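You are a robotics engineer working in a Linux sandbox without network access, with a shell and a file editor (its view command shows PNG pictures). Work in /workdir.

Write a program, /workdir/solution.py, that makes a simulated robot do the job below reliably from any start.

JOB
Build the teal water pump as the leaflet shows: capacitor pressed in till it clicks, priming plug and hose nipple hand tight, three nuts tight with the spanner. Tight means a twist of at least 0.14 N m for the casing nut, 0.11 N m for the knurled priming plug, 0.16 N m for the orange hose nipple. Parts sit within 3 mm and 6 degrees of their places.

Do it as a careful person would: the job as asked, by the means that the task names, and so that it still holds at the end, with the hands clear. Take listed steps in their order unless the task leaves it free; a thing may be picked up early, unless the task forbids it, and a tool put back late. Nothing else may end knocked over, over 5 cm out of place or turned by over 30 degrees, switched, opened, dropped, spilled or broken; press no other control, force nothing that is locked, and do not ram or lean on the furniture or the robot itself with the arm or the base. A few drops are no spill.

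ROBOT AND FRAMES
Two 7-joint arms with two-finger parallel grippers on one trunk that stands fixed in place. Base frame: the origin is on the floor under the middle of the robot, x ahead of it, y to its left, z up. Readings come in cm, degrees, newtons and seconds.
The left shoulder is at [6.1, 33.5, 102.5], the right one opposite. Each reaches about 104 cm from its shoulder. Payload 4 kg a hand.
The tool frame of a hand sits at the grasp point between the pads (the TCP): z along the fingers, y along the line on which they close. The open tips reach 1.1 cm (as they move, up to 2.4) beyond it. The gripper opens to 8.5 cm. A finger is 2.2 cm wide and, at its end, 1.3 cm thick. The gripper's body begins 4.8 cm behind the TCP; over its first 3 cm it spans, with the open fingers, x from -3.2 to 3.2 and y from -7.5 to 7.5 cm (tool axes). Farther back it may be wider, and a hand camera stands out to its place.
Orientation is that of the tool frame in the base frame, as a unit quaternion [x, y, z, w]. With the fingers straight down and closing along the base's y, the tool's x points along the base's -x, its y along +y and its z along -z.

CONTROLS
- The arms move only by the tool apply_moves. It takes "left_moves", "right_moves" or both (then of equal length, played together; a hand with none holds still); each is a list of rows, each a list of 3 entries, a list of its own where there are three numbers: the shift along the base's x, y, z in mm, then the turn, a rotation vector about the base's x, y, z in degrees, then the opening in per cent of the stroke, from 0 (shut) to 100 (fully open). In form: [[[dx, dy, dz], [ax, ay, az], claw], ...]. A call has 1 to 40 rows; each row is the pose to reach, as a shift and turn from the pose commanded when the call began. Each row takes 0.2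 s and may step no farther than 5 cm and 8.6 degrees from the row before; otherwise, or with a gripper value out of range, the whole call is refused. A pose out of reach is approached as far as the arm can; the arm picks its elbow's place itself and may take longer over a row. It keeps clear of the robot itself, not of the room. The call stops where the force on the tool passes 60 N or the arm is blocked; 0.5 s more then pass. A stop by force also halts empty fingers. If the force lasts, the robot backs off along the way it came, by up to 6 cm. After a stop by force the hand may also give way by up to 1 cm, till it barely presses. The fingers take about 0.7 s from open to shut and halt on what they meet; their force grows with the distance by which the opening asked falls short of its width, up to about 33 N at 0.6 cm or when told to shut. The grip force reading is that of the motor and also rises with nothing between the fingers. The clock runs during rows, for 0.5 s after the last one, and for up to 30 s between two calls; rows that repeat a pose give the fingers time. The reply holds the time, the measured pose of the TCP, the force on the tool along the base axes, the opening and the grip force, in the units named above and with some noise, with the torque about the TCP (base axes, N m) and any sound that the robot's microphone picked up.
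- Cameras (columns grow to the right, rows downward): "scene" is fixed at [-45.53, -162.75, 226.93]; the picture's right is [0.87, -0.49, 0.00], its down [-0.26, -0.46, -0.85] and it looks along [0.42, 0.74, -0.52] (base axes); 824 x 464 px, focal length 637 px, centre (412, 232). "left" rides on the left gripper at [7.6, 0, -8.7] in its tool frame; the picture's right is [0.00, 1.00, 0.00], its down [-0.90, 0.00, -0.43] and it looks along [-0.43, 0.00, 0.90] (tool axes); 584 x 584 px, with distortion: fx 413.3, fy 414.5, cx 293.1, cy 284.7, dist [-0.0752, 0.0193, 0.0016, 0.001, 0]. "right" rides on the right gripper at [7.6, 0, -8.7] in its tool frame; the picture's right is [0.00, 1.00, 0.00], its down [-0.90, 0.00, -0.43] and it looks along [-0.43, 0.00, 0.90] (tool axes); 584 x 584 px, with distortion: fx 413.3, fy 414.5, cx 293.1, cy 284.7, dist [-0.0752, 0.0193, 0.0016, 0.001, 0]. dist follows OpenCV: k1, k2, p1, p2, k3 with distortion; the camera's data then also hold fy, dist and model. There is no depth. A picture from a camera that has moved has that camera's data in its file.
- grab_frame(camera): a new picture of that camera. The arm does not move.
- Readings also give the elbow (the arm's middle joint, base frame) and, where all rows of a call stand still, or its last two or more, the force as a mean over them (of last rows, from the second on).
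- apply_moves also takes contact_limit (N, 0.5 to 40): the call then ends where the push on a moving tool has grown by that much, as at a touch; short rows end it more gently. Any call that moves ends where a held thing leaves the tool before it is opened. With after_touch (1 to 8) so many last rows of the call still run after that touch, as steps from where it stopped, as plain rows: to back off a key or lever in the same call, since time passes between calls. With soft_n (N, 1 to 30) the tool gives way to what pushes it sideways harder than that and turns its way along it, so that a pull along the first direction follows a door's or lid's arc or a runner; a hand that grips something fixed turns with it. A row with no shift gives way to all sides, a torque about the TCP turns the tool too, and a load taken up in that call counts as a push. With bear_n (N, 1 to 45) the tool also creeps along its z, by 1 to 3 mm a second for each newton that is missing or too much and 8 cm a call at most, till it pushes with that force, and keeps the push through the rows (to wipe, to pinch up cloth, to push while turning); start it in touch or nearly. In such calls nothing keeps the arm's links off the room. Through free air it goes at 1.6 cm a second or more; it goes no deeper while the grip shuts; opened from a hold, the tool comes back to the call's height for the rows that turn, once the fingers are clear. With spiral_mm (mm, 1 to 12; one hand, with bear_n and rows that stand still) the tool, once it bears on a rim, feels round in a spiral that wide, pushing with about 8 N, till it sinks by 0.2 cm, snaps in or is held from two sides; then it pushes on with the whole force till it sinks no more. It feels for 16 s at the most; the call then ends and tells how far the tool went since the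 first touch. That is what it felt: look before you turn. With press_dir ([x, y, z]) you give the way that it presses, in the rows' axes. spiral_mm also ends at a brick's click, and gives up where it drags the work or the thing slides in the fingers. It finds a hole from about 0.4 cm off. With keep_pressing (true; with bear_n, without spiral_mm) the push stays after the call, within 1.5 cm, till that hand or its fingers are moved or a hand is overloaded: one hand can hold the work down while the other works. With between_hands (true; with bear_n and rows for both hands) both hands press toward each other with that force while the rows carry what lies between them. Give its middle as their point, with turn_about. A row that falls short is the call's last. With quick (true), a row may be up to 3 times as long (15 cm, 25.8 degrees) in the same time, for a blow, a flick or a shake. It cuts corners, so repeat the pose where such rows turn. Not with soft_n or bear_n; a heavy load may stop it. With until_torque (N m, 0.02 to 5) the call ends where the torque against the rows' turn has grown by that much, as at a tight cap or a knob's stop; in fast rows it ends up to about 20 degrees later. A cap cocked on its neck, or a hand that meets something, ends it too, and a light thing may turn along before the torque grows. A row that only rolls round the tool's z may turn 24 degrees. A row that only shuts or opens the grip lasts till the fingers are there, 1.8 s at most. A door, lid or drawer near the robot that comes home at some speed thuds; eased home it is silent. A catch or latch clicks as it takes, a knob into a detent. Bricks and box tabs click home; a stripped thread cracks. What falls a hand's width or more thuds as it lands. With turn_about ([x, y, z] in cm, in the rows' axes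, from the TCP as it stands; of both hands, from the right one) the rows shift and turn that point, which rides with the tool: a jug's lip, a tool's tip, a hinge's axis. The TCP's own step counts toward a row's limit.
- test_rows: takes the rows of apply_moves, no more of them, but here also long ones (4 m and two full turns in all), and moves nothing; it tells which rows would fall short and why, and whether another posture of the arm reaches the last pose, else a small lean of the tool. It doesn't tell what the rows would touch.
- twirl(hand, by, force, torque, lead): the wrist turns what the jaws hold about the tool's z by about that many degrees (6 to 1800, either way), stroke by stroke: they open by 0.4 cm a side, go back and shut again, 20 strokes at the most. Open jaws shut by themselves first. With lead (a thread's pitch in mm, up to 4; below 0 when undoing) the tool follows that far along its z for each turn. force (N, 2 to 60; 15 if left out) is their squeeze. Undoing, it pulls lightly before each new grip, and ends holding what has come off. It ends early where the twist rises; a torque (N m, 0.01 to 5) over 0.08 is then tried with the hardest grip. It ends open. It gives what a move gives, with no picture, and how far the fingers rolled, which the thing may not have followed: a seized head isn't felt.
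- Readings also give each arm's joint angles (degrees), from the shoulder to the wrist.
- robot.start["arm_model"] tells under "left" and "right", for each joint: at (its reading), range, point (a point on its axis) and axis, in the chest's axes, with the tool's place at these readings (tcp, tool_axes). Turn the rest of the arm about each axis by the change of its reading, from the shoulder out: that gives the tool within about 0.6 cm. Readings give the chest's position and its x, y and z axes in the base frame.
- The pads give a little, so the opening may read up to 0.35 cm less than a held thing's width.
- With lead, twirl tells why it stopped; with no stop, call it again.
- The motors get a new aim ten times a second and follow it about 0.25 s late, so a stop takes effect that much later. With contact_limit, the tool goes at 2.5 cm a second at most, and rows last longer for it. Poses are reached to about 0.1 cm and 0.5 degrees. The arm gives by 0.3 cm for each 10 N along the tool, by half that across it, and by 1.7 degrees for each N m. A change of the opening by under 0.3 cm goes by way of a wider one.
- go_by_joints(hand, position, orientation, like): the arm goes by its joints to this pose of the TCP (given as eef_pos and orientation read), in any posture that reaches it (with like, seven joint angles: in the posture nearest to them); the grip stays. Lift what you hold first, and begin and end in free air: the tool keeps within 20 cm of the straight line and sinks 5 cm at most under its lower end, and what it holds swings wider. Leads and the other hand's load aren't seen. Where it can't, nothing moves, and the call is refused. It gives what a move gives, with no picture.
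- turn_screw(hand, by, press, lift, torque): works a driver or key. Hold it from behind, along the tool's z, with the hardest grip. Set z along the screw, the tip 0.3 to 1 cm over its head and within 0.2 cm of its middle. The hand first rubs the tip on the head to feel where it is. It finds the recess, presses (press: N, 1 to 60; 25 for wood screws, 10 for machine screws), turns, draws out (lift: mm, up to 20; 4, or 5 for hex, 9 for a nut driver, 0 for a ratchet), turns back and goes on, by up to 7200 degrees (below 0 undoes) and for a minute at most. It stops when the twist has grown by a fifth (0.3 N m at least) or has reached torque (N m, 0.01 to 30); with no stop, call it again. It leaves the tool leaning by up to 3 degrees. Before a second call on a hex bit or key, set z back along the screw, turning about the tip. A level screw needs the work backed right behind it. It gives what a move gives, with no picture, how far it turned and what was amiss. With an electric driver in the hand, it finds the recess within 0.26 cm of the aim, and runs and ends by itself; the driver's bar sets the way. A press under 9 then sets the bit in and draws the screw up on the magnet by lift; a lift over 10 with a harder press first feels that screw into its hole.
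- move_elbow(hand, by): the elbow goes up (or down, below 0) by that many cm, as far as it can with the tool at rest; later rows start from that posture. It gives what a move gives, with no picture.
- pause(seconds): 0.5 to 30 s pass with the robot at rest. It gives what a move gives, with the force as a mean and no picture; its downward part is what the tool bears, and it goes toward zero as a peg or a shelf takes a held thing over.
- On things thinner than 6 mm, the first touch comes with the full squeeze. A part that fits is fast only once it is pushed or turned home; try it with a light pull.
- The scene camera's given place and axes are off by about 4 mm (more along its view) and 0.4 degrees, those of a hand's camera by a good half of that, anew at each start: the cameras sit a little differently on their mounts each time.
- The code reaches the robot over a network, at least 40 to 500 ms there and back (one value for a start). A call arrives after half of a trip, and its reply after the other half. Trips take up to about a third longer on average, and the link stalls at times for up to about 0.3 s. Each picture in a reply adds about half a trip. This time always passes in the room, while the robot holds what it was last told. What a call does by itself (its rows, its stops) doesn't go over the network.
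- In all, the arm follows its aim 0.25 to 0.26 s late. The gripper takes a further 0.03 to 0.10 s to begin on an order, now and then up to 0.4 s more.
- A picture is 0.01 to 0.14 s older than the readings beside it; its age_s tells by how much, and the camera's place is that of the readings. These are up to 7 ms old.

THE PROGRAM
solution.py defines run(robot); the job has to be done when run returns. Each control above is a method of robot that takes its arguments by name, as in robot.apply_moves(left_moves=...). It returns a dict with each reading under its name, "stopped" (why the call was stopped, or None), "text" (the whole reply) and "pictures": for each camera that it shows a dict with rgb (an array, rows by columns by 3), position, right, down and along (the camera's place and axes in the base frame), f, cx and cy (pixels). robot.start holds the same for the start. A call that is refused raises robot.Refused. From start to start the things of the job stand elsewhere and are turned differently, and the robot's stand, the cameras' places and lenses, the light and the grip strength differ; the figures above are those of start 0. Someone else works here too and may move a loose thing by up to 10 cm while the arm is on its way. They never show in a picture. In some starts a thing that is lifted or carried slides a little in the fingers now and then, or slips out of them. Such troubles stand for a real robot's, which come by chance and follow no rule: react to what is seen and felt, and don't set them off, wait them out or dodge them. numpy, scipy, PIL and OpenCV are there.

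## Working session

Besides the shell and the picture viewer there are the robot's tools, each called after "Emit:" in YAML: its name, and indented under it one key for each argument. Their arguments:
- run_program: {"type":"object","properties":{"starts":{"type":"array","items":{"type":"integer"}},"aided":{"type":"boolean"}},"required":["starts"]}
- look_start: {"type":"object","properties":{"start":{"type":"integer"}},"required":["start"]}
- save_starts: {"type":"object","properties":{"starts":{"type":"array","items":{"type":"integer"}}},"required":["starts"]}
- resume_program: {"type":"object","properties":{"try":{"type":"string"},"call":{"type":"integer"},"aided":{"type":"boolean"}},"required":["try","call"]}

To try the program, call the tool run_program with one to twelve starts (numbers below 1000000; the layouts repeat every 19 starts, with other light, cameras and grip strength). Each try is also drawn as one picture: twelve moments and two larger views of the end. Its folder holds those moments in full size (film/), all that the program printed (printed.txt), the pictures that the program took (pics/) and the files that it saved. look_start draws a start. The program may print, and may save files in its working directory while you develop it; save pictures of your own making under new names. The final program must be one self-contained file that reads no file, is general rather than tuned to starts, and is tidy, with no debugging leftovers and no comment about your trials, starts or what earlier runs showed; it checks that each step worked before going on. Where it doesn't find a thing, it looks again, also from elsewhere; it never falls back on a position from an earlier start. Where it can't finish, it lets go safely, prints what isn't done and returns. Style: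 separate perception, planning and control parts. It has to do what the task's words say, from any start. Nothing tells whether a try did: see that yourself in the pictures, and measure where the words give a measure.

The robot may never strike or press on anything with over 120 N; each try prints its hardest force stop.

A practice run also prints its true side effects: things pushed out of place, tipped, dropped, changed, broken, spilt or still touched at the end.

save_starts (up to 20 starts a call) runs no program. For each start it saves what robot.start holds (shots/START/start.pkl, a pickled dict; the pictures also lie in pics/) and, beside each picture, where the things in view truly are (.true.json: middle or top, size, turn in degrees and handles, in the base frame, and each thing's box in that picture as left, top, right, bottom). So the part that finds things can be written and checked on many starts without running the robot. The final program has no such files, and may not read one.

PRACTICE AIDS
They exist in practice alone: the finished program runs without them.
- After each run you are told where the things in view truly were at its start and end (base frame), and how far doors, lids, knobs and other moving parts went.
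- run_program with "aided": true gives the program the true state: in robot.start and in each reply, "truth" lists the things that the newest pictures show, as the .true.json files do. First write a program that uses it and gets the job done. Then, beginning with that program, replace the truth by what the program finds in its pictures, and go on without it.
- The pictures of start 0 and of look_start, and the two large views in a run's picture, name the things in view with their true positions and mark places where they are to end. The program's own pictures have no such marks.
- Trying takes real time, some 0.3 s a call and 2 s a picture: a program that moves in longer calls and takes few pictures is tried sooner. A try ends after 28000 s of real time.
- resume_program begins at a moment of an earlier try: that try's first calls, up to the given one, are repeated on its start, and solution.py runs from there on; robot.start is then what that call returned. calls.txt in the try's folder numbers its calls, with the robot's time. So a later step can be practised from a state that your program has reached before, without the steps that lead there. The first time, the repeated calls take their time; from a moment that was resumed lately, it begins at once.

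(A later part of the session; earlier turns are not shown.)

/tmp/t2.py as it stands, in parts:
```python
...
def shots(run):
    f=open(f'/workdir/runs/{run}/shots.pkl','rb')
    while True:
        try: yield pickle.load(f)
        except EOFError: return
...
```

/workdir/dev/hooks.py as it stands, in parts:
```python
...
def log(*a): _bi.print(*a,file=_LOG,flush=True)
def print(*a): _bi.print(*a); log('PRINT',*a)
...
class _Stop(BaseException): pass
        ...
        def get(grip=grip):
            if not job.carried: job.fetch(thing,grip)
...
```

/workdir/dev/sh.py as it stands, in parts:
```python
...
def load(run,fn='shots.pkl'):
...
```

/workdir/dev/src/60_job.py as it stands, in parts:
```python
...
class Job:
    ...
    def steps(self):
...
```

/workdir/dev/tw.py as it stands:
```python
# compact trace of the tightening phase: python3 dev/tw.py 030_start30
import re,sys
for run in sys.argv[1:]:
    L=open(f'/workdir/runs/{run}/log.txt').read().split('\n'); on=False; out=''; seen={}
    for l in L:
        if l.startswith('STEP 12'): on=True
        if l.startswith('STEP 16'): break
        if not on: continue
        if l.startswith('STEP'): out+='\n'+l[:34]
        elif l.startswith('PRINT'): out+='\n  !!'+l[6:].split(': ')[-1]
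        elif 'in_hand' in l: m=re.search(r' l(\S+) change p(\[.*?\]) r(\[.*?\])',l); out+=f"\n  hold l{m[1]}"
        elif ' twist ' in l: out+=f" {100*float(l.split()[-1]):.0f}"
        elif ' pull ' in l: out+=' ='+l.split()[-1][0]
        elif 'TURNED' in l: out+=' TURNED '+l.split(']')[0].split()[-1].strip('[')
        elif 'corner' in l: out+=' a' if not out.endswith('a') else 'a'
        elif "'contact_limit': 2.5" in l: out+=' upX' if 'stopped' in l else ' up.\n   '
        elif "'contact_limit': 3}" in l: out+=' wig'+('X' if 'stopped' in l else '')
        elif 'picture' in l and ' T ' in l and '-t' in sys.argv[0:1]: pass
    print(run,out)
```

```bash
cd /workdir; n=$(grep -n "quick" runs/031_start13/log.txt | head -1 | cut -d: -f1); sed -n "$((n-26)),$((n+4))p" runs/031_start13/log.txt | cut -c1-230; echo; n=$(grep -n "quick" runs/031_start7/log.txt | head -1 | cut -d: -f1); sed -n "$((n-16)),$((n+2))p" runs/031_start7/log.txt | cut -c1-230; grep -o "housing \[[^]]*\]" runs/031_start13/log.txt | tail -2;  grep -o "housing \[[^]]*\]" runs/031_start7/log.txt | tail -4
```

```text
#74 apply [4] [0.0,0.0,0.0] r0.0 c27  t204.8 -> [60.93,14.08,77.84] y2.5 l0.2 F[-0.1,0.0,-0.9]M[-0.04,0.06,-0.07] T[0.02,-0.01,-0.02] w2.29 g0.1 e20 
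#75 apply [4] [0.4,-0.3,-0.2] r0.4 c27  t206.5 -> [61.0,13.97,77.73] y1.9 l0.4 F[0.7,-0.1,0.1]M[-0.04,-0.05,0.14] T[-0.01,0.0,0.0] w2.29 g0.0 e21 
#76 apply [4] [-0.0,0.4,0.4] r0.5 c27  t208.2 -> [60.97,13.96,77.85] y1.9 l0.3 F[-0.9,0.4,0.3]M[0.13,-0.02,-0.03] T[0.02,0.0,-0.02] w2.29 g0.2 e20 
#77 apply [2] [0.0,0.0,0.0] r0.0 c0  t210.1 -> [60.97,13.96,77.84] y1.9 l0.3 F[0.5,-0.5,-0.8]M[-0.1,0.07,-0.03] T[0.03,0.0,0.0] w1.32 g36.8 e20 
#78 apply [3] [0.0,0.0,30.0] r0.0 c0  t211.5 -> [61.08,13.98,80.94] y1.9 l0.3 F[0.3,0.9,-0.3] T[-0.01,0.0,0.0] w1.32 g36.4 e21 
#80 picture 15 T nut [61.1,14.0,78.6] y-89.0 t1; nut [61.2,9.6,75.5] y-88.0 t0; nut [61.3,5.1,75.5] y-88.0 t0; holder [61.2,9.6,74.7] y-88.0 t0
    check_hold in_hand nut (61.06,13.89,78.34) y2.1 l0.4 change p[-0.04 -0.19  0.06] r[ 0.   0.4 -0.1] s0.50
#81 apply [5] [0.4,-0.4,123.3] r0.2 c0  t215.9 -> [61.06,13.84,93.18] y1.9 l0.4 F[0.5,0.6,-0.9] T[-0.02,0.02,-0.04] w1.32 g36.8 e22 
#82 go_by   t222.2 -> [70.13,36.03,93.83] y-63.6 l15.8 F[-0.5,0.6,-1.2] T[0.02,0.02,0.01] w1.32 g36.9 e35 
#84 picture 16 T nut [70.4,35.5,91.6] y-154.0 t15
    sight_pump refine (70.07,35.88,74.05) y-63.6 l0.0 d[-0.02  0.    0.  ] dy0.0 s0.55
    check_hold in_hand nut (70.42,35.33,91.46) y-63.7 l14.5 change p[0.1  0.06 0.01] r[ 0.2  0.4 -0.3] s0.61
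#85 apply [3] [24.3,-50.7,-15.1] r14.6 c0  t226.4 -> [72.44,31.16,92.4] y-63.3 l1.0 F[-0.3,0.8,0.0] T[-0.05,0.02,-0.01] w1.32 g37.1 e28 
#87 picture 17 T nut [72.5,31.0,90.1] y-154.0 t1
    check_hold in_hand nut (72.46,30.89,89.93) y-65.0 l0.9 change p[ 0.   -0.03  0.06] r[ 0.1  1.  -1.6] s0.53
    sight_stud refine (72.52,30.86,88.93) y-63.5 l0.0 d[-0.04 -0.01  0.  ] dy0.0 s0.22
#88 apply [1] [0.1,0.5,0.1] r1.9 c0  t230.1 -> [72.53,31.09,92.29] y-61.7 l2.3 F[-0.3,-0.4,-0.6] T[-0.02,-0.01,0.03] w1.32 g36.8 e28 
#89 apply [4] [0.0,0.0,-7.5] r0.0 c0  t231.8 -> [72.61,31.04,91.64] y-61.7 l2.4 F[0.3,0.5,-0.9]M[0.25,-0.2,-0.38] T[0.0,0.0,0.01] w1.32 g36.5 e28 
    foot_height 15.13
    foot_height 15.13
#90 apply [18] [-0.0,-0.0,-14.0] r0.0 c0 {'contact_limit': 5} t235.3 -> [72.59,31.03,90.99] y-61.7 l2.3 F[-0.4,-1.4,1.2] T[-0.04,0.03,-0.02] w1.28 g37.1 e28 stopped in row 13 (left hand): the force on the tool changed by as much a
    foot_height 14.48
#91 apply [2] [0.0,0.0,0.0] r0.0 c22  t236.8 -> [72.63,31.16,90.96] y-61.7 l2.3 F[0.0,-0.1,0.1]M[-0.03,-0.6,0.42] T[-0.03,-0.01,0.03] w1.95 g0.1 e28 
#92 apply [5] [5.1,-5.5,-7.8] r28.2 c22 {'contact_limit': 6} t238.7 -> [72.98,30.54,90.07] y-33.5 l0.2 F[0.1,-0.1,0.2] T[-0.02,-0.02,-0.01] w1.95 g0.1 e27 
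#93 apply [1] [0.0,0.0,0.0] r0.0 c22  t239.7 -> [72.99,30.51,90.12] y-33.7 l0.3 F[0.5,0.2,0.2]M[-0.05,-0.03,0.28] T[-0.02,0.04,0.02] w1.95 g0.0 e27 
#94 apply [2] [0.0,0.0,0.0] r0.0 c11  t241.3 -> [73.06,30.6,90.14] y-33.6 l0.2 F[1.4,1.3,0.5]M[1.63,1.04,0.14] T[-0.05,-0.04,-0.03] w1.48 g21.7 e27 
#95 apply [18] [0.0,0.0,0.0] r0.0 c11 {'quick': True} t248.4 -> [73.12,30.55,90.05] y-33.7 l0.2 F[1.0,-0.7,-0.7]M[0.24,0.06,0.17] T[0.01,-0.01,0.0] w1.48 g21.8 e27 
#96 apply [18] [0.0,0.0,0.0] r0.0 c11 {'quick': True} t255.4 -> [73.16,30.47,90.33] y-33.5 l0.3 F[1.2,1.6,-0.2]M[1.15,1.37,0.08] T[-0.04,-0.01,-0.01] w1.29 g18.1 e27 
#97 apply [18] [0.0,0.0,0.0] r0.0 c11 {'quick': True} t262.8 -> [73.14,30.44,90.21] y-33.4 l0.1 F[-0.4,-0.6,2.3]M[0.1,0.21,0.43] T[0.03,0.06,0.0] w1.29 g17.4 e27 
#98 apply [18] [0.0,0.0,0.0] r0.0 c11 {'quick': True} t269.6 -> [73.15,30.47,90.13] y-33.4 l0.2 F[0.2,-0.2,-1.4]M[-0.35,-0.21,-0.13] T[0.05,0.02,0.0] w1.29 g18.3 e27 
#99 apply [18] [0.0,0.0,0.0] r0.0 c11 {'quick': True} t276.2 -> [73.11,30.48,90.17] y-33.4 l0.1 F[0.1,0.5,0.6]M[0.22,0.82,0.41] T[0.03,-0.01,-0.02] w1.29 g18.9 e27 

    find_pump refine (70.00,35.68,74.11) y-64.5 l0.0 d[0. 0. 0.] dy0.0 s0.56
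#375 go_by   t747.5 -> [72.46,30.53,96.99] y-64.6 l0.5 F[-0.1,-0.2,-0.6] T[-0.01,-0.01,-0.03] w1.33 g33.6 e31 
#376 apply [6] [0.0,0.0,-29.2] r0.0 c0 {'contact_limit': 12} t749.4 -> [72.45,30.57,94.02] y-64.5 l0.5 F[0.5,-0.3,-0.1] T[-0.01,-0.01,-0.01] w1.33 g33.8 e31 
#378 picture 62 T nut [72.4,30.7,91.6] y-155.0 t1
    check_hold in_hand nut (72.48,30.58,91.53) y-66.8 l1.6 change p[0.06 0.02 0.08] r[-0.1  1.6 -2.1] s0.65
    sight_stud refine (72.39,30.66,88.99) y-64.7 l0.0 d[-0.02  0.04  0.  ] dy0.0 s0.53
#379 apply [2] [-0.9,1.4,-15.8] r2.7 c0  t752.7 -> [72.41,30.68,92.48] y-62.6 l1.9 F[0.3,-0.4,-0.3] T[-0.02,-0.04,0.0] w1.33 g33.7 e31 
#380 apply [4] [0.0,0.0,-7.5] r0.0 c0  t754.1 -> [72.33,30.73,91.78] y-62.7 l1.9 F[-1.0,0.6,-0.3]M[-0.15,0.09,-0.13] T[-0.01,0.03,0.02] w1.33 g33.8 e31 
    foot_height 15.17
    foot_height 15.17
#381 apply [19] [-0.0,-0.0,-14.4] r0.0 c0 {'contact_limit': 5} t758.0 -> [72.35,30.68,91.06] y-62.7 l1.8 F[0.9,-0.1,0.8] T[0.02,0.02,0.01] w1.28 g33.7 e32 stopped in row 16 (left hand): the force on the tool changed by as much as 
    foot_height 14.45
#382 apply [2] [0.0,0.0,0.0] r0.0 c22  t759.4 -> [72.35,30.68,91.06] y-62.7 l1.8 F[-0.3,0.2,-0.6]M[-0.1,0.13,0.21] T[-0.01,-0.01,-0.02] w1.9 g0.0 e32 
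#383 apply [5] [5.7,-4.6,-7.9] r28.0 c22 {'contact_limit': 6} t761.0 -> [72.9,30.29,90.28] y-34.3 l0.3 F[0.7,0.1,0.3] T[-0.01,-0.04,0.03] w1.9 g0.0 e30 
#384 apply [1] [0.0,0.0,0.0] r0.0 c22  t762.0 -> [72.91,30.29,90.27] y-34.4 l0.4 F[-0.1,-0.7,-0.6]M[0.12,0.15,0.27] T[0.01,-0.02,0.02] w1.9 g0.1 e30 
#385 apply [2] [0.0,0.0,0.0] r0.0 c11  t763.2 -> [72.93,30.32,90.28] y-34.4 l0.0 F[-0.3,0.6,0.2]M[0.24,0.31,0.24] T[0.01,0.04,0.02] w1.47 g26.1 e30 
#386 apply [18] [0.0,0.0,0.0] r0.0 c11 {'quick': True} t770.2 -> [72.9,30.33,90.32] y-34.3 l0.1 F[2.0,1.0,0.2]M[1.01,1.45,-0.05] T[0.0,-0.03,0.01] w1.47 g19.9 e30 
#387 apply [18] [0.0,0.0,0.0] r0.0 c11 {'quick': True} t776.3 -> [72.93,30.31,90.33] y-34.4 l0.0 F[-0.8,0.3,0.3]M[0.3,0.22,0.11] T[0.03,-0.02,0.02] w1.26 g17.6 e30 
#388 apply [18] [0.0,0.0,0.0] r0.0 c11 {'quick': True} t782.3 -> [72.92,30.3,90.29] y-34.7 l0.1 F[1.2,2.6,0.3]M[1.43,0.97,0.51] T[0.05,-0.02,0.02] w1.32 g18.0 e30 
housing [69.5,37.3,81.4]
housing [69.6,37.1,81.4]
housing [73.1,32.2,81.4]
housing [69.7,36.3,81.4]
housing [69.3,37.1,81.4]
housing [69.3,37.0,81.4]
```

```bash
cd /workdir; python3 - <<'EOF'
import pickle
f=open('runs/031_start7/shots.pkl','rb'); P=[]
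while True:
    try: P.append(pickle.load(f))
    except EOFError: break
for t in P[-1]['truth']: print(t)
f=open('runs/031_start13/shots.pkl','rb'); P=[]
while True:
    try: P.append(pickle.load(f))
    except EOFError: break
print()
for t in P[-1]['truth']: print(t)
EOF
tail -22 runs/031_start13/log.txt | cut -c1-200; sed -n 1,203p dev/src/20_parts.py | grep -n -i "nut\|stud" 
```

```text
{'name': 'teal pump housing', 'centre': [69.3, 37.0, 81.4], 'size': [11.6, 16.0, 14.9], 'yaw': -155.0, 'tilt': 0, 'foot_top_z': [74.0, 88.9]}
{'name': 'pump rotor', 'centre': [69.9, 35.7, 83.7], 'size': [4.4, 4.4, 13.4], 'yaw': -148.0, 'tilt': 0, 'foot_top_z': [77.0, 90.4]}
{'name': 'pump bearing', 'centre': [70.0, 35.7, 85.7], 'size': [3.2, 3.2, 1.0], 'yaw': -161.0, 'tilt': 0, 'foot_top_z': [85.2, 86.2]}
{'name': 'end shield', 'centre': [70.4, 34.9, 86.1], 'size': [11.8, 11.4, 2.6], 'yaw': -155.0, 'tilt': 0, 'foot_top_z': [84.8, 87.4]}
{'name': 'brass impeller', 'centre': [69.9, 35.8, 89.5], 'size': [5.8, 5.8, 1.5], 'yaw': -155.0, 'tilt': 0, 'foot_top_z': [88.8, 90.3]}
{'name': 'teal pump casing', 'centre': [69.7, 34.5, 89.7], 'size': [13.3, 11.2, 6.2], 'yaw': -156.0, 'tilt': 0, 'foot_top_z': [86.6, 92.8]}
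{'name': 'pump capacitor', 'centre': [66.7, 42.6, 81.3], 'size': [3.0, 3.0, 5.8], 'yaw': -145.0, 'tilt': 0, 'foot_top_z': [78.4, 84.2]}
{'name': 'casing nut', 'centre': [60.7, 17.1, 75.5], 'size': [1.3, 1.5, 0.6], 'yaw': -86.0, 'tilt': 0, 'foot_top_z': [75.2, 75.8]}
{'name': 'casing nut', 'centre': [72.3, 30.7, 87.9], 'size': [1.3, 1.5, 0.6], 'yaw': 175.0, 'tilt': 0, 'foot_top_z': [87.6, 88.2]}
{'name': 'casing nut', 'centre': [61.4, 8.1, 75.5], 'size': [1.3, 1.5, 0.6], 'yaw': -86.0, 'tilt': 0, 'foot_top_z': [75.2, 75.8]}
{'name': 'knurled priming plug', 'centre': [67.2, 18.8, 76.1], 'size': [2.2, 2.2, 2.2], 'yaw': -81.0, 'tilt': 0, 'foot_top_z': [75.0, 77.2]}
{'name': 'orange hose nipple', 'centre': [68.3, 12.5, 77.2], 'size': [3.3, 3.3, 4.7], 'yaw': -81.0, 'tilt': 0, 'foot_top_z': [74.9, 79.6]}
{'name': 'pump parts board', 'centre': [56.3, 42.5, 75.0], 'size': [30.0, 9.6, 2.0], 'yaw': -88.0, 'tilt': 0, 'foot_top_z': [74.0, 76.0]}
{'name': 'rotor rest', 'centre': [84.7, 55.0, 75.3], 'size': [7.0, 7.0, 2.6], 'yaw': -70.0, 'tilt': 0, 'foot_top_z': [74.0, 76.6]}
{'name': 'fittings holder', 'centre': [68.4, 11.7, 74.9], 'size': [19.0, 4.4, 1.8], 'yaw': -81.0, 'tilt': 0, 'foot_top_z': [74.0, 75.8]}
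{'name': 'nut holder', 'centre': [61.1, 12.6, 74.7], 'size': [13.0, 2.8, 1.5], 'yaw': -86.0, 'tilt': 0, 'foot_top_z': [74.0, 75.5]}

{'name': 'teal pump housing', 'centre': [69.6, 37.1, 81.4], 'size': [11.6, 16.0, 14.9], 'yaw': -154.0, 'tilt': 0, 'foot_top_z': [74.0, 88.9]}
{'name': 'pump rotor', 'centre': [83.2, 49.0, 82.3], 'size': [4.4, 4.4, 13.4], 'yaw': -80.0, 'tilt': 0, 'foot_top_z': [75.6, 89.0]}
{'name': 'end shield', 'centre': [71.7, 46.0, 75.3], 'size': [11.8, 11.4, 2.6], 'yaw': -100.0, 'tilt': 0, 'foot_top_z': [74.0, 76.6]}
{'name': 'red gasket', 'centre': [58.8, 50.4, 76.1], 'size': [9.0, 9.0, 0.2], 'yaw': -91.0, 'tilt': 0, 'foot_top_z': [76.0, 76.2]}
{'name': 'shaft seal', 'centre': [58.6, 35.2, 75.7], 'size': [2.4, 2.4, 1.4], 'yaw': -91.0, 'tilt': 0, 'foot_top_z': [75.0, 76.4]}
{'name': 'brass impeller', 'centre': [58.5, 28.2, 75.7], 'size': [5.8, 5.8, 1.5], 'yaw': -91.0, 'tilt': 0, 'foot_top_z': [75.0, 76.5]}
{'name': 'teal pump casing', 'centre': [82.1, 15.0, 77.1], 'size': [13.3, 11.2, 6.2], 'yaw': -83.0, 'tilt': 0, 'foot_top_z': [74.0, 80.2]}
{'name': 'pump capacitor', 'centre': [71.4, 6.1, 78.7], 'size': [3.0, 3.0, 5.8], 'yaw': -78.0, 'tilt': 0, 'foot_top_z': [75.8, 81.6]}
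{'name': 'casing nut', 'centre': [72.7, 30.7, 87.9], 'size': [1.3, 1.5, 0.6], 'yaw': -132.0, 'tilt': 0, 'foot_top_z': [87.6, 88.2]}
{'name': 'casing nut', 'centre': [61.2, 9.6, 75.5], 'size': [1.3, 1.5, 0.6], 'yaw': -88.0, 'tilt': 0, 'foot_top_z': [75.2, 75.8]}
{'name': 'casing nut', 'centre': [61.3, 5.1, 75.5], 'size': [1.3, 1.5, 0.6], 'yaw': -88.0, 'tilt': 0, 'foot_top_z': [75.2, 75.8]}
{'name': 'knurled priming plug', 'centre': [68.7, 19.5, 76.1], 'size': [2.2, 2.2, 2.2], 'yaw': -78.0, 'tilt': 0, 'foot_top_z': [75.0, 77.2]}
{'name': 'orange hose nipple', 'centre': [70.0, 13.3, 77.2], 'size': [3.3, 3.3, 4.7], 'yaw': -78.0, 'tilt': 0, 'foot_top_z': [74.9, 79.6]}
{'name': 'pump parts board', 'centre': [58.7, 40.4, 75.0], 'size': [30.0, 9.6, 2.0], 'yaw': -91.0, 'tilt': 0, 'foot_top_z': [74.0, 76.0]}
{'name': 'fittings holder', 'centre': [70.1, 12.5, 74.9], 'size': [19.0, 4.4, 1.8], 'yaw': -78.0, 'tilt': 0, 'foot_top_z': [74.0, 75.8]}
{'name': 'rotor rest', 'centre': [83.2, 49.0, 75.3], 'size': [7.0, 7.0, 2.6], 'yaw': -80.0, 'tilt': 0, 'foot_top_z': [74.0, 76.6]}
    twist 0.034
#183 apply [4] [-0.6,0.0,0.0] r6.0 c11  t474.0 -> [72.61,30.18,90.23] y-93.4 l0.4 F[-1.9,-1.0,0.0]M[-2.1,-1.86,0.41] T[-0.05,0.01,0.05] w1.27 g18.7 e24 
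    twist 0.036
#184 apply [6] [5.4,2.7,0.0] r60.0 c11 {'quick': True} t477.0 -> [73.11,30.42,90.35] y-33.5 l0.2 F[-2.2,-1.1,0.5]M[-0.78,-0.72,-0.08] T[0.0,0.03,0.04] w1.27 g19.1 e23 
#185 apply [4] [-0.4,-0.5,0.0] r6.0 c11  t478.7 -> [73.08,30.38,90.35] y-39.3 l0.3 F[-1.2,-0.8,-0.1]M[-0.49,-0.86,0.09] T[0.01,-0.03,0.1] w1.3 g19.2 e23 
    twist 0.093
#186 apply [4] [-0.4,-0.5,0.0] r6.0 c11  t480.4 -> [73.06,30.34,90.33] y-45.3 l0.2 F[-1.6,-1.7,1.6]M[-1.2,-1.6,1.09] T[0.02,0.02,0.15] w1.3 g19.8 e23 
    twist 0.136
#188 picture 18 T housing [69.6,37.1,81.4] y-154.0 t0; nut [72.7,30.7,87.9] y-132.0 t0
PRINT PROBE bare total 2172 [0, 0, 0, 3, 3, 9, 13] [(87.9, -132.0)] pump -64
#189 apply [3] [0.8,1.0,0.0] r12.0 c11  t483.9 -> [73.11,30.45,90.32] y-33.9 l0.2 F[-0.5,-2.9,1.3] T[-0.08,0.05,-0.05] w1.3 g19.8 e23 
#190 apply [2] [0.0,0.0,0.0] r0.0 c22  t486.1 -> [73.17,30.56,90.21] y-33.4 l0.2 F[1.0,-0.6,0.1]M[-0.11,-0.12,0.31] T[0.02,0.02,0.04] w1.85 g0.0 e23 
#191 apply [11] [-5.4,-2.7,0.0] r60.0 c22  t489.3 -> [72.49,30.25,90.24] y-93.6 l0.1 F[-0.1,-1.2,-0.5] T[-0.03,0.0,0.03] w1.85 g0.1 e23 
#192 apply [2] [0.0,0.0,0.0] r0.0 c11  t490.8 -> [72.6,30.22,90.29] y-93.8 l0.4 F[2.6,0.3,0.2]M[2.32,-0.3,-0.09] T[-0.03,-0.07,-0.07] w1.33 g17.8 e23 
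#193 apply [11] [5.4,2.7,0.0] r60.0 c11  t493.9 -> [73.02,30.45,90.33] y-33.5 l0.2 F[-1.6,-1.3,3.3] T[-0.03,0.06,0.0] w1.29 g17.2 e23 
#194 apply [2] [0.0,0.0,0.0] r0.0 c22  t495.4 -> [73.06,30.56,90.21] y-33.5 l0.2 F[0.1,0.3,-0.5]M[-0.48,-0.32,0.58] T[0.04,-0.01,-0.01] w1.94 g0.1 e23 
#195 apply [11] [-5.4,-2.7,0.0] r60.0 c22  t498.6 -> [72.59,30.23,90.1] y-93.5 l0.0 F[-0.1,0.0,-0.1] T[0.0,-0.02,-0.01] w1.94 g0.0 e24 
#196 apply [2] [0.0,0.0,0.0] r0.0 c11  t500.1 -> [72.6,30.26,90.2] y-93.6 l0.0 F[1.2,0.5,-0.6]M[0.07,0.07,0.03] T[-0.02,-0.01,0.03] w1.27 g18.4 e23 
#197 apply [11] [5.4,2.7,0.0] r60.0 c11  t503.5 -> [73.11,30.43,90.23] y-33.5 l0.1 F[-4.6,-0.1,1.3] T[0.02,0.16,-0.01] w1.27 g19.1 e23 
#198 apply [2] [0.0,0.0,0.0] r0.0 c22  t505.4 -> [73.24,30.49,90.33] y-33.5 l0.2 F[-0.1,-1.3,-0.6]M[-0.49,-0.2,-0.08] T[-0.02,0.0,-0.03] w1.96 g0.1 e23 
#199 apply [6] [0.0,0.0,28.2] r0.0 c22 {'contact_limit': 8} t507.5 -> [73.09,30.44,93.19] y-33.4 l0.2 F[0.1,0.2,0.2] T[0.0,-0.01,-0.01] w1.96 g0.1 e24 
PRINT rss 241 real 780 calls 199 t 507.5 cpu 41
5:STUD_CIRCLE = 5.6
6:STUD_ANGLES = (0.0, 120.0, -120.0)
7:STUD_TOP = 14.88
90:    return sum((outline.moved(upright((0, 0, 0), a)) for a in STUD_ANGLES), Outline())
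94:    centre = (STUD_CIRCLE, 0, 0)
141:    return Part("pump", STUDS + below + part.outline.moved(frame(UP * height)),
142:                tuple((r, z + height) for r, z in part.circles), HOUSING.radius, STUD_TOP, 0.0, 120,
146:STUDS = threefold(ring(0.3, STUD_TOP, (STUD_CIRCLE, 0, 0)) + rod(0.4, 13.6, 14.7, (STUD_CIRCLE, 0, 0)))
149:               + threefold(ring(0.92, 11.13, (STUD_CIRCLE, 0, 0), (-120, 120))))
155:STUD_END = ring(0.3, 0.0)
157:NUT_EDGES = sum((path([polar(0.75, a, 0.05), polar(0.75, a, 0.6)], 0.1) for a in range(0, 360, 60)),
163:HOUSING = Part("housing", HOUSING_RIM + ring(2.24, 9.6) + CUP_RIM + STUDS,
164:               ((4.34, 11.08), (4.67, 11.12), (2.24, 9.6)), 5.6, STUD_TOP, 0.0, 360)
188:NUT = Part("nut", ring(0.4, 0.64) + hexagon(1.3, 0.58), ((0.4, 0.64), (0.68, 0.58)), 0.75, 0.65, 1.2,
189:           60, "grey", ((0.53, 0.64),), solid=Solid(NUT_EDGES, ((0.66, 0.0, 0.64),), reversible=True))
```

```bash
cd /workdir; ls runs/030_start30 runs/030_start30/film | head -40; cat > /tmp/rel.py <<'EOF'
import pickle,sys,numpy as np,re
def load(run):
    f=open(f'/workdir/runs/{run}/shots.pkl','rb'); P=[]
    while True:
        try: p=pickle.load(f); P.append((int(p['tag']),p['truth']))
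        except EOFError: break
    return P
for run in sys.argv[1:]:
    P=load(run); steps={int(l.split()[1]):int(l.split(' call ')[1].split()[0]) for l in open(f'/workdir/runs/{run}/log.txt') if l.startswith('STEP')}
    print('==',run); last=None
    for n,tr in P:
        if n<steps[5] or n>steps.get(16,9999): continue
        d={t['name'].split()[-1]:t for t in tr or []}
        if 'housing' not in d: continue
        h=d['housing']; a=np.radians(h['yaw']); R=np.array([[np.cos(a),np.sin(a)],[-np.sin(a),np.cos(a)]])
        row=''
        for k in ('shield','gasket','casing'):
            if k in d and d[k]['centre'][2]>85 and d[k]['centre'][2]<{'shield':86.5,'gasket':87,'casing':90.2}[k]:
                o=R@(np.array(d[k]['centre'][:2])-h['centre'][:2]); row+=f" {k[:3]}({o[0]:.2f},{o[1]:.2f},{d[k]['centre'][2]},y{(d[k]['yaw']-h['yaw']+180)%360-180:.0f},t{d[k]['tilt']})"
        st=max(k for k,v in steps.items() if v<=n)
        if row!=last and row: print('  s',st,row)
        last=row
EOF
python3 /tmp/rel.py 030_start25 030_start30 030_start27 030_start26 030_start33 030_start35 030_start19 | awk '/==/{print;n=0;next}{print}' | cut -c1-130 | head -120
```

```text
runs/030_start30:
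calls.txt
ck
film
film.png
log.txt
maps.pkl
pics
printed.txt
shots.pkl
solution.py

runs/030_start30/film:
00_0s.png
01_51s.png
02_134s.png
03_192s.png
04_298s.png
05_415s.png
06_640s.png
07_899s.png
08_1115s.png
09_1301s.png
10_1619s.png
11_1833s.png
== 030_start25
  s 5  shi(-0.06,2.40,86.1,y0,t0)
  s 6  shi(-0.06,2.40,86.1,y0,t0) gas(-0.07,1.50,86.5,y0,t0)
  s 6  shi(-0.06,2.40,86.1,y0,t0)
  s 6  shi(-0.06,2.40,86.1,y0,t0) gas(-0.07,1.50,86.5,y0,t0)
  s 7  shi(-0.06,2.40,86.1,y0,t0)
  s 7  shi(-0.06,2.40,86.1,y0,t0) gas(-0.07,1.50,86.5,y0,t0)
  s 8  shi(-0.06,2.37,86.1,y0,t0) gas(-0.06,1.34,86.5,y0,t0)
  s 8  shi(-0.03,2.37,86.1,y0,t0) gas(0.01,1.34,86.5,y0,t0)
  s 8  shi(-0.03,2.37,86.1,y0,t0)
  s 8  shi(-0.03,2.37,86.1,y0,t0) gas(0.01,1.34,86.5,y0,t0)
  s 8  shi(-0.03,2.37,86.1,y0,t0)
  s 9  shi(-0.03,2.37,86.1,y0,t0) cas(0.82,2.50,89.7,y0,t0)
  s 10  shi(0.02,2.46,86.1,y0,t0) cas(0.78,2.41,89.7,y0,t0)
  s 11  shi(-0.02,2.46,86.1,y0,t0) cas(0.69,2.56,89.7,y0,t0)
  s 12  shi(0.02,2.46,86.1,y-1,t0) cas(0.73,2.54,89.7,y0,t0)
  s 14  shi(0.07,2.42,86.1,y-1,t0) gas(-0.01,1.34,86.5,y-1,t0) cas(0.78,2.51,89.7,y0,t0)
  s 14  shi(0.02,2.42,86.1,y0,t0) gas(-0.04,1.34,86.5,y0,t0) cas(0.74,2.53,89.7,y1,t0)
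  s 15  shi(0.02,2.42,86.1,y0,t0) cas(0.74,2.53,89.7,y1,t0)
  s 15  shi(0.02,2.33,86.1,y-1,t0) cas(0.78,2.51,89.7,y0,t0)
  s 15  shi(-0.07,2.46,86.1,y0,t0) cas(0.65,2.57,89.7,y1,t0)
  s 15  shi(-0.02,2.33,86.1,y0,t0) gas(0.05,1.30,86.5,y0,t0) cas(0.74,2.53,89.7,y1,t0)
  s 15  shi(-0.02,2.33,86.1,y0,t0) cas(0.74,2.53,89.7,y1,t0)
  s 15  shi(-0.02,2.33,86.1,y0,t0) gas(0.05,1.30,86.5,y0,t0) cas(0.74,2.53,89.7,y1,t0)
  s 15  shi(-0.02,2.33,86.1,y0,t0) cas(0.74,2.53,89.7,y1,t0)
  s 15  shi(-0.02,2.33,86.1,y0,t0) gas(0.05,1.30,86.5,y0,t0) cas(0.74,2.53,89.7,y1,t0)
  s 15  shi(-0.02,2.33,86.1,y0,t0) cas(0.69,2.43,89.7,y1,t0)
  s 15  shi(-0.02,2.33,86.1,y0,t0) cas(0.74,2.53,89.7,y0,t0)
== 030_start30
  s 5  shi(0.00,2.40,86.1,y0,t0)
  s 6  shi(0.00,2.40,86.1,y0,t0) gas(0.00,1.50,86.5,y0,t0)
  s 8  shi(-0.01,2.42,86.1,y0,t0) gas(-0.08,1.34,86.5,y0,t0)
  s 8  shi(-0.07,2.51,86.1,y1,t0) gas(-0.08,1.39,86.5,y0,t0)
  s 9  shi(-0.07,2.51,86.1,y1,t0) gas(-0.08,1.39,86.5,y0,t0) cas(0.69,2.45,89.7,y0,t0)
  s 10  shi(-0.03,2.37,86.1,y0,t0) gas(0.01,1.34,86.5,y0,t0) cas(0.78,2.41,89.7,y0,t0)
  s 11  shi(0.02,2.46,86.1,y0,t0) gas(-0.03,1.48,86.5,y0,t0) cas(0.73,2.54,89.7,y-1,t0)
  s 12  shi(0.02,2.46,86.1,y0,t0) gas(0.06,1.43,86.5,y0,t0) cas(0.73,2.54,89.7,y-1,t0)
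  s 14  shi(0.02,2.46,86.1,y0,t0) gas(0.06,1.43,86.5,y-1,t0) cas(0.73,2.54,89.7,y-1,t0)
  s 15  shi(0.02,2.46,86.1,y0,t0) gas(0.06,1.43,86.5,y-1,t0) cas(0.82,2.50,89.7,y-1,t0)
== 030_start27
  s 5  shi(0.00,2.50,86.1,y-1,t0)
  s 6  shi(0.00,2.50,86.1,y-1,t0) gas(0.00,1.40,86.5,y-6,t0)
  s 8  shi(0.00,2.40,86.1,y-1,t0) gas(0.00,1.40,86.5,y-6,t0)
  s 8  shi(-0.00,2.33,86.1,y0,t0) gas(0.03,1.30,86.5,y-5,t0)
  s 8  shi(0.02,2.33,86.1,y0,t0) gas(-0.01,1.34,86.5,y-5,t0)
  s 9  shi(0.02,2.33,86.1,y0,t0) gas(-0.01,1.34,86.5,y-5,t0) cas(0.83,2.38,89.7,y0,t0)
  s 10  shi(0.02,2.42,86.1,y-1,t0) gas(-0.04,1.34,86.5,y-5,t0) cas(0.69,2.43,89.7,y0,t0)
  s 11  shi(-0.02,2.33,86.1,y-1,t0) gas(-0.04,1.34,86.5,y-5,t0) cas(0.74,2.53,89.7,y0,t0)
  s 13  shi(-0.02,2.33,86.1,y-1,t0) gas(-0.04,1.34,86.5,y-5,t0) cas(0.69,2.43,89.7,y0,t0)
  s 13  shi(0.07,2.38,86.1,y0,t0) gas(0.03,1.30,86.5,y-5,t0) cas(0.74,2.41,89.7,y0,t0)
  s 14  shi(0.07,2.38,86.1,y-1,t0) gas(-0.02,1.43,86.5,y-5,t0) cas(0.78,2.50,89.7,y0,t0)
== 030_start26
  s 5  shi(0.00,2.40,86.1,y0,t0)
  s 6  shi(0.00,2.40,86.1,y0,t0) gas(0.10,1.40,86.5,y2,t0)
  s 6  shi(0.00,2.40,86.1,y0,t0)
  s 6  shi(0.00,2.40,86.1,y0,t0) gas(0.10,1.40,86.5,y2,t0)
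  s 7  shi(0.00,2.40,86.1,y0,t0)
  s 7  shi(0.00,2.40,86.1,y0,t0) gas(0.10,1.40,86.5,y2,t0)
  s 8  shi(0.00,2.40,86.1,y0,t0) gas(0.00,1.40,86.5,y2,t0)
  s 8  shi(0.03,2.47,86.1,y0,t0) gas(-0.02,1.39,86.5,y2,t0)
  s 8  shi(-0.07,2.37,86.1,y1,t0) gas(-0.01,1.34,86.5,y3,t0)
  s 8  shi(-0.07,2.37,86.1,y1,t0)
  s 8  shi(-0.07,2.37,86.1,y1,t0) gas(-0.01,1.34,86.5,y3,t0)
  s 9  shi(-0.07,2.37,86.1,y1,t0) cas(0.65,2.47,89.7,y0,t0)
  s 10  shi(-0.07,2.37,86.1,y0,t0) cas(0.74,2.42,89.7,y0,t0)
  s 10  shi(-0.07,2.37,86.1,y0,t0) gas(-0.01,1.34,86.5,y3,t0) cas(0.74,2.42,89.7,y0,t0)
  s 11  shi(-0.07,2.37,86.1,y1,t0) cas(0.74,2.42,89.7,y0,t0)
  s 12  shi(0.02,2.33,86.1,y1,t0) cas(0.74,2.42,89.7,y1,t0)
  s 12  shi(0.02,2.33,86.1,y0,t0) cas(0.74,2.42,89.7,y1,t0)
  s 12  shi(0.02,2.33,86.1,y0,t0) cas(0.74,2.42,89.7,y0,t0)
  s 13  shi(0.02,2.33,86.1,y0,t0) cas(0.74,2.42,89.6,y1,t0)
  s 14  shi(0.07,2.42,86.1,y0,t0) cas(0.78,2.51,89.6,y0,t0)
== 030_start33
  s 5  shi(0.00,2.40,86.1,y0,t0)
  s 6  shi(0.00,2.40,86.1,y0,t0) gas(0.00,1.40,86.5,y-2,t0)
  s 8  shi(-0.01,2.37,86.1,y0,t0) gas(-0.03,1.34,86.5,y-3,t0)
  s 8  shi(0.07,2.42,86.1,y0,t0) gas(-0.01,1.34,86.5,y-2,t0)
  s 9  shi(0.07,2.42,86.1,y0,t0) gas(-0.01,1.34,86.5,y-2,t0) cas(0.74,2.42,89.7,y0,t0)
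  s 10  shi(0.07,2.42,86.1,y0,t0) gas(0.03,1.43,86.5,y-2,t0) cas(0.87,2.47,89.7,y0,t0)
  s 11  shi(0.07,2.42,86.1,y0,t0) gas(0.03,1.43,86.5,y-2,t0) cas(0.74,2.42,89.7,y-1,t0)
  s 12  shi(0.02,2.33,86.1,y0,t0) gas(-0.01,1.34,86.5,y-2,t0) cas(0.74,2.42,89.7,y0,t0)
  s 12  shi(0.07,2.42,86.1,y0,t0) gas(0.03,1.43,86.5,y-2,t0) cas(0.78,2.51,89.7,y0,t0)
  s 13  shi(0.07,2.42,86.1,y0,t0) gas(0.03,1.43,86.5,y-2,t0) cas(0.78,2.51,89.6,y0,t0)
  s 14  shi(0.07,2.42,86.1,y0,t0) gas(0.03,1.43,86.5,y-2,t0) cas(0.78,2.51,89.6,y-1,t0)
  s 15  shi(0.02,2.42,86.1,y0,t0) gas(0.01,1.43,86.5,y-2,t0) cas(0.74,2.53,89.6,y0,t0)
  s 15  shi(0.02,2.42,86.1,y0,t0) gas(0.01,1.43,86.5,y-2,t0) cas(0.74,2.53,89.6,y-1,t0)
== 030_start35
  s 5  shi(0.04,2.50,86.1,y0,t0)
  s 6  shi(0.04,2.50,86.1,y0,t0) gas(0.03,1.50,86.5,y-1,t0)
  s 6  shi(0.04,2.50,86.1,y0,t0)
  s 6  shi(0.04,2.50,86.1,y0,t0) gas(0.03,1.50,86.5,y-1,t0)
  s 7  shi(0.04,2.50,86.1,y0,t0)
  s 7  shi(0.04,2.50,86.1,y0,t0) gas(0.03,1.50,86.5,y-1,t0)
  s 8  shi(-0.02,2.46,86.1,y0,t0) gas(0.03,1.48,86.5,y0,t0)
  s 8  shi(0.02,2.51,86.1,y0,t0) gas(0.02,1.48,86.5,y0,t0)
  s 8  shi(0.02,2.51,86.1,y0,t0)
  s 8  shi(0.02,2.51,86.1,y0,t0) gas(0.02,1.48,86.5,y0,t0)
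  s 8  shi(0.02,2.51,86.1,y0,t0)
  s 9  shi(0.02,2.51,86.1,y0,t0) cas(0.74,2.56,89.7,y0,t0)
  s 10  shi(-0.03,2.42,86.1,y0,t0) cas(0.77,2.43,89.7,y0,t0)
  s 11  shi(0.10,2.46,86.1,y0,t0) cas(0.82,2.52,89.7,y-1,t0)
  s 12  shi(-0.03,2.42,86.1,y0,t0) cas(0.69,2.48,89.7,y0,t0)
  s 13  shi(-0.03,2.42,86.1,y0,t0) cas(0.60,2.53,89.7,y0,t0)
  s 13  shi(-0.03,2.42,86.1,y0,t0) cas(0.69,2.48,89.7,y0,t0)
  s 13  shi(-0.03,2.42,86.1,y0,t0) cas(0.69,2.48,89.6,y0,t0)
  s 14  shi(-0.03,2.42,86.1,y0,t0) cas(0.69,2.48,89.6,y-1,t0)
  s 14  shi(-0.03,2.51,86.1,y0,t0) cas(0.69,2.58,89.6,y0,t0)
== 030_start19
  s 5  shi(0.00,2.40,86.1,y0,t0)
  s 6  shi(0.00,2.40,86.1,y0,t0) gas(-0.10,1.50,86.5,y-6,t0)
  s 6  shi(0.00,2.40,86.1,y0,t0)
  s 6  shi(0.00,2.40,86.1,y0,t0) gas(-0.10,1.50,86.5,y-6,t0)
  s 7  shi(0.00,2.40,86.1,y0,t0)
  s 7  shi(0.00,2.40,86.1,y0,t0) gas(-0.10,1.50,86.5,y-6,t0)
  s 8  shi(-0.10,2.50,86.1,y0,t0) gas(-0.10,1.50,86.5,y-6,t0)
  s 8  shi(-0.06,2.37,86.1,y0,t0) gas(-0.06,1.34,86.5,y-6,t0)
  s 8  shi(0.07,2.42,86.1,y0,t0) gas(-0.01,1.34,86.5,y-6,t0)
  s 8  shi(0.07,2.42,86.1,y0,t0)
  s 8  shi(0.07,2.42,86.1,y0,t0) gas(-0.01,1.34,86.5,y-6,t0)
  s 8  shi(0.07,2.42,86.1,y0,t0)
```

```bash
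cd /workdir; n=$(grep -n "STEP 11" runs/030_start30/log.txt | cut -d: -f1); sed -n "$((n-20)),$((n))p" runs/030_start30/log.txt | cut -c1-300; python3 dev/tw.py 030_start30 030_start27 030_start19 030_start35| cut -c1-300
```

```text
#446 apply [8] [5.0,-3.3,-0.4] r60.0 c11 {'until_torque': 0.06} t990.1 -> [74.24,40.56,90.22] y26.7 l0.3 F[1.1,0.1,2.2] T[0.0,-0.03,0.01] w1.27 g16.6 e32 
#447 apply [6] [-5.0,3.3,0.4] r60.0 c11 {'quick': True} t992.8 -> [73.68,40.91,90.21] y87.1 l0.2 F[-0.5,0.0,0.0]M[-0.54,-0.14,0.41] T[0.02,-0.03,0.02] w1.27 g16.9 e30 
#448 apply [8] [5.0,-3.3,-0.4] r60.0 c11 {'until_torque': 0.06} t996.1 -> [74.19,40.57,90.17] y27.0 l0.1 F[1.6,-0.7,0.3] T[0.02,-0.04,0.0] w1.27 g17.0 e31 stopped in row 8 (left hand): the torque grew by the amount asked; the commanded pose is now the measured one
#449 apply [2] [0.0,0.0,0.0] r0.0 c19  t997.1 -> [74.19,40.57,90.16] y27.0 l0.1 F[0.0,-0.6,0.1]M[0.05,-0.01,0.12] T[0.01,-0.03,0.03] w1.61 g0.0 e31 
#450 apply [2] [0.0,0.0,0.0] r0.0 c11  t998.4 -> [74.19,40.57,90.16] y27.0 l0.2 F[0.2,-0.3,-0.4]M[-0.13,0.12,0.2] T[0.03,-0.03,-0.04] w1.28 g16.0 e31 
#451 apply [6] [-5.4,3.6,0.1] r60.0 c11 {'quick': True} t1000.8 -> [73.68,40.95,90.16] y86.9 l0.4 F[0.4,-0.2,-0.8]M[0.35,0.64,-0.19] T[0.05,-0.05,0.04] w1.28 g16.8 e30 
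#452 apply [8] [5.0,-3.3,-0.4] r60.0 c11 {'until_torque': 0.06} t1003.9 -> [74.22,40.59,90.14] y27.1 l0.4 F[1.9,0.5,-0.3] T[0.06,-0.03,0.03] w1.31 g16.8 e31 
#453 apply [6] [-5.0,3.3,0.4] r60.0 c11 {'quick': True} t1006.5 -> [73.68,40.82,90.23] y87.2 l0.3 F[-1.6,-1.4,0.9]M[-0.03,-0.78,0.47] T[0.0,0.0,0.05] w1.31 g19.5 e30 
#454 apply [8] [5.0,-3.3,-0.4] r60.0 c11 {'until_torque': 0.06} t1007.4 -> [73.68,40.9,90.22] y86.6 l0.3 F[-0.3,0.7,1.4] T[-0.05,-0.03,0.13] w1.31 g19.8 e30 stopped in row 2 (left hand): the torque grew by the amount asked; the commanded pose is now the measured one
#455 apply [2] [0.0,0.0,0.0] r0.0 c19  t1008.4 -> [73.64,40.8,90.22] y86.6 l0.3 F[0.1,0.5,0.5]M[0.09,0.04,0.16] T[-0.01,-0.01,-0.01] w1.54 g0.0 e30 
#456 apply [2] [0.0,0.0,0.0] r0.0 c11  t1009.6 -> [73.67,40.82,90.25] y86.8 l0.3 F[0.8,-0.4,0.1]M[-0.08,-0.65,-0.01] T[-0.05,-0.01,0.09] w1.35 g18.9 e30 
#457 apply [15] [4.8,-3.0,-0.8] r59.6 c11 {'until_torque': 0.06} t1010.5 -> [73.67,40.83,90.24] y86.5 l0.3 F[0.4,-1.0,-0.7] T[0.02,0.01,0.06] w1.35 g19.1 e30 stopped in row 2 (left hand): the torque grew by the amount asked; the commanded pose is now the measured one
    run_down STROKES 37
#458 apply [1] [-0.0,0.0,0.0] r0.5 c11  t1011.3 -> [73.67,40.83,90.24] y87.1 l0.2 F[1.0,-0.3,-0.2] T[-0.07,0.0,0.02] w1.35 g19.6 e30 
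#459 apply [2] [0.0,0.0,0.0] r0.0 c22  t1012.5 -> [73.66,40.83,90.24] y87.1 l0.2 F[0.3,-0.1,0.2]M[-0.27,0.07,-0.2] T[0.01,0.02,-0.03] w1.96 g0.0 e30 
#460 apply [11] [4.1,-2.9,0.0] r60.0 c22  t1015.4 -> [74.08,40.53,90.25] y26.6 l0.5 F[-0.1,0.6,0.3] T[0.01,0.02,-0.03] w1.96 g0.1 e31 
#461 apply [2] [0.0,0.0,0.0] r0.0 c11  t1016.6 -> [74.09,40.51,90.24] y26.7 l0.4 F[0.1,-0.6,0.6]M[0.13,-0.06,0.25] T[-0.05,0.0,0.04] w1.32 g19.0 e31 
#462 apply [8] [-2.8,2.6,0.0] r44.5 c11  t1018.8 -> [73.82,40.84,90.26] y71.7 l0.2 F[0.4,1.6,0.5] T[0.02,-0.05,0.11] w1.46 g20.1 e30 
#463 apply [2] [0.0,0.0,0.0] r0.0 c22  t1020.0 -> [73.84,40.77,90.26] y71.2 l0.3 F[0.6,-0.1,0.0]M[-0.16,0.44,0.1] T[-0.01,-0.03,0.01] w1.83 g0.1 e30 
#464 apply [3] [0.0,0.0,40.0] r0.0 c22  t1021.2 -> [73.78,40.83,94.24] y71.2 l0.1 F[0.0,-0.8,-0.4] T[0.0,-0.02,-0.01] w1.83 g0.1 e32 
STEP 11 running down nut 3 call 464 t1021.2 real 2337 cpu 98
030_start30 
STEP 12 tightening nut 1 call 525 
  hold l0.3
  hold l0.2 aa 1 37 28 =T up.
    TURNED 6.0
STEP 13 tightening nut 2 call 559 
  hold l0.3 aaa 5 27 26 =T up.
    TURNED 6.0
STEP 14 tightening nut 3 call 584 
  hold l0.2 aa -4 7 7 11 10 9 15 12 21 20 24 24 30 16 25 28 22 =F up.
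   
  hold l0.2 aaaa 0 26 33 35 =T up.
    TURNED 37.5
STEP 15 going over the nuts again 
  hold l0.3 aa -0 37 20 =T up.
    TURNED 6.0
  hold l0.2 aaa 4 26 21 36 35 =T up.
    TURNED 7.5
030_start27 
STEP 12 tightening nut 1 call 552 
  hold l0.6
  hold l0.1 aaaa wig -4 24 23 19 28 24 29 17 31 21 =T up.
    TURNED 13.5
STEP 13 tightening nut 2 call 606 
  hold l0.7 aa wigX wigX -2 0 -1 6 0 2 =F up.
   
  hold l1.6 aaa wigX wig up.
   
  hold l2.3 aa 3 2 1 -5 0 1 1 4 7 7 1 4 3 9 6 7 14 8 19 12 13 15 14 =F up.
   
  hold l3.5
  !!the spanner has shifted in the fingers
  hold l1.2
  hold l0.6
  hold l1.0 aaaa wigX wig up.
   
  hold l1.4 aa wigX 10 15 23 14 15 22 23 21 24 35 28 =T up.
    TURNED 96.0
STEP 14 tightening nut 3 call 782 
  hold l0.8 aa wigX wigX up.
   
  hold l1.7
  !!the spanner has shifted in the fingers
  hold l0.3
  hold l0.5
  hold l0.4 aa -4 -5 -6 -1 -5 -1 -2 3 7 10 12 12 14 12 18 12 17 20 21 20 30 27 =T upX upX upX upX
  !!the ring sticks on the nut
  hold l0.2
  hold l0.5
  hold l0.8
  !!the pump is not to be found
  hold l0.1
  !!the pump is not to be found
  hold l0.8
  hold l0.5
  hold l0.7
  !!the pump is not to be found
  hold l0.2
  !!the pump is not to be found
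  hold l0.8
  hold l0.6
  hold l0.6
  !!the pump is not to be found
  hold l0.3
  !!the pump is not to be found
  hold l0.7
  hold l0.4
  hold l0.7
  !!the pump is not to be found
  hold l0.2
  !!the pump is not to be found
  hold l0.5
  hold l0.1
  hold l0.2
  !!the pump is not to be found
  hold l0.1
  !!the pump is not to be found
  hold l0.6
  hold l0.5
  hold l0.7
  !!the pump is not to be found
  hold l0.1
  !!the pump is not to be found
  !!tightening nut 3; going over the nuts again; putting the spanner back; screwing in the priming plug; screwing in the hose nipple
  hold l0.5
  !!rss 431 real 6205 calls 1214 t 2748.4 cpu 172
030_start19 
STEP 12 tightening nut 1 call 575 
  hold l0.5
  hold l0.1 aaaa 2 -0 -2 13 3 7 6 7 11 4 3 8 5 8 6 9 11 =F upX up.
   
  hold l0.4 aaa 1 3 13 8 16 12 14 13 12 16 31 20 47 44 =T up.
    TURNED 72.0
STEP 13 tightening nut 2 call 673 
  hold l0.1 aaa 4 -1 3 -4 -4 2 -2 8 2 2 -9 -2 3 -2 -4 -2 3 0 2 1 -0 -2 2 -0 =F up.
   
  hold l0.7 aaaaa -1 -1 -3 2 3 0 -3 0 4 -0 -2 6 -1 -4 4 7 1 2 -1 1 -1 =F up.
   
  hold l1.1 aaaa wigX -1 -1 6 4 3 23 30 25 =T up.
    TURNED 154.5
STEP 14 tightening nut 3 call 805 
  hold l1.5 aaaa 3 -2 42 33 =T up.
    TURNED 9.0
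STEP 15 going over the nuts again 
  hold l0.2
  !!the spanner has shifted in the fingers
  hold l0.2
  hold l0.9
  hold l0.5 aaaa wigX -2 6 40 42 =T up.
    TURNED 9.0
  hold l0.3 aa 28 20 33 26 =T up.
    TURNED 4.5
030_start35 
STEP 12 tightening nut 1 call 535 
  hold l0.1
  hold l0.7 aaa 2 3 3 8 7 7 6 3 6 6 =F up.
   
  hold l1.3 aa -1 8 =F up.
   
  hold l1.3 aaaaa -2 4 =F up.
   
  hold l1.5 aa wigX 2 =F up.
   
  hold l2.1 aaa -1 6 =F upX up.
   
  hold l1.8 aaa -3 -0 =F up.
   
  hold l2.0 aaaa -0 5 =F up.
   
  hold l2.3 aaa wigX -5 4 =F up.
   
  hold l3.1 aa -4 =F up.
   
  hold l3.8
  !!the spanner has shifted in the fingers
  hold l0.4
  hold l0.1
  hold l1.2 aaaaaa wig wigX 3 =F up.
   
  hold l1.8 aa wigX wig up.
   
  hold l2.9 aa 3 =F up.
   
  hold l3.7
  !!the spanner has shifted in the fingers
  hold l0.4
  hold l0.1
  hold l1.1 aaa wig -2 20 6 3 5 17 8 10 21 14 21 18 11 19 13 16 15 20 20 18 26 23 24 32 20 =T up.
    TURNED 121.5
STEP 13 tightening nut 2 call 931 
  hold l0.8 aaa -0 3 5 5 =F upX up.
   
  hold l0.8 aaaa wigX 6 2 2 2 7 7 10 5 3 4 14 11 10 13 14 11 14 12 16 10 11 18 18 14 18 15 15 19 14 16 18 16 20 =F up.
   
  hold l0.8 aaa wigX -1 -0 15 16 24 26 18 15 25 22 26 25 37 22 =T up.
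    TURNED 99.0
STEP 14 tightening nut 3 call 1057
  hold l1.2 aaa -2 0 2 4 -1 -3 2 7 10 3 9 2 8 2 11 10 10 13 6 15 13 19 11 10 16 15 15 24 20 15 17 =F upX up.
   
  hold l0.8 aa 3 15 24 25 19 24 23 24 21 32 24 =T up.
    TURNED 87.0
STEP 15 going over the nuts again 
  hold l0.8 aaaa -5 9 31 35 =T up.
    TURNED 7.5
  hold l0.3 aa -1 18 23 18 23 32 20 =T up.
    TURNED 12.0
```

```bash
cd /workdir; n=$(grep -n "elbow would" runs/031_start1/log.txt | head -1 | cut -d: -f1); sed -n "$((n-14)),$((n+4))p" runs/031_start1/log.txt | cut -c1-240; cat runs/031_start1/printed.txt | head -8
```

```text
#389 picture 70 T impeller [56.7,29.9,75.7] y-87.0 t0
#390 go_by   t928.8 -> [70.47,26.87,93.85] y-0.2 l25.5 F[-0.2,0.3,-0.2] T[-0.01,-0.01,0.0] w0.0 g26.1 e28 
#392 picture 71 
    shaft_yaw 11.7
#393 apply [2] [0.0,0.0,0.0] r0.0 c100  t933.9 -> [70.47,26.87,93.85] y-0.1 l25.5 F[0.5,0.1,0.3]M[0.03,0.03,0.1] T[0.0,-0.01,-0.01] w8.55 g0.0 e28 
#394 apply [1] [-0.1,0.1,7.2] r0.1 c100  t935.1 -> [70.41,26.87,94.5] y-0.1 l25.5 F[1.3,0.7,-0.3] T[0.0,-0.03,-0.01] w8.55 g0.1 e28 
#395 go_by   t937.9 -> [52.8,29.57,94.55] y-0.2 l25.7 F[-1.3,-1.1,-0.6] T[0.03,0.0,0.0] w8.55 g0.0 e31 
#396 apply [25] [0.0,0.0,-122.4] r0.0 c100 {'contact_limit': 12} t943.9 -> [52.84,29.63,82.29] y-0.1 l25.7 F[-0.2,-0.1,-0.2] T[0.0,-0.01,0.02] w8.55 g0.0 e30 
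#398 picture 72 
#399 apply [5] [0.1,0.0,122.4] r0.2 c100  t948.2 -> [52.81,29.61,94.56] y-0.1 l25.7 F[-0.2,-0.3,0.4] T[0.01,0.01,-0.02] w8.55 g0.0 e31 
#400 go_by   t951.6 -> [51.47,35.61,94.53] y0.2 l25.1 F[0.6,-0.8,0.0] T[-0.01,-0.01,-0.01] w8.55 g0.1 e27 
#401 apply [25] [0.0,0.0,-122.4] r0.0 c100 {'contact_limit': 12} t957.7 -> [51.46,35.72,82.26] y-0.2 l25.4 F[-0.5,1.1,-0.1] T[-0.03,0.01,0.0] w8.55 g0.0 e42 
#403 picture 73 
#404 apply [8] [0.0,0.0,40.0] r0.0 c100 {'contact_limit': 8} t962.6 -> [51.46,35.65,86.35] y-0.2 l25.5 F[0.3,-0.7,0.2] T[-0.01,0.0,-0.01] w8.55 g0.0 e43 
PRINT fitting the impeller: the elbow would swing out too far
PRINT fitting the impeller: the elbow would swing out too far
PRINT fitting the impeller: the elbow would swing out too far
PRINT fitting the impeller: the elbow would swing out too far
PRINT fitting the impeller: the elbow would swing out too far
fitting the end shield: the fingers did not close on it
fitting the end shield: it was not where it had been
fitting the end shield: the fingers met something
fitting the end shield: it slipped out of the fingers
fitting the end shield: a move was cut short
fitting the impeller: it slipped out of the fingers
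fitting the impeller: the elbow would swing out too far
fitting the impeller: the elbow would swing out too far
```

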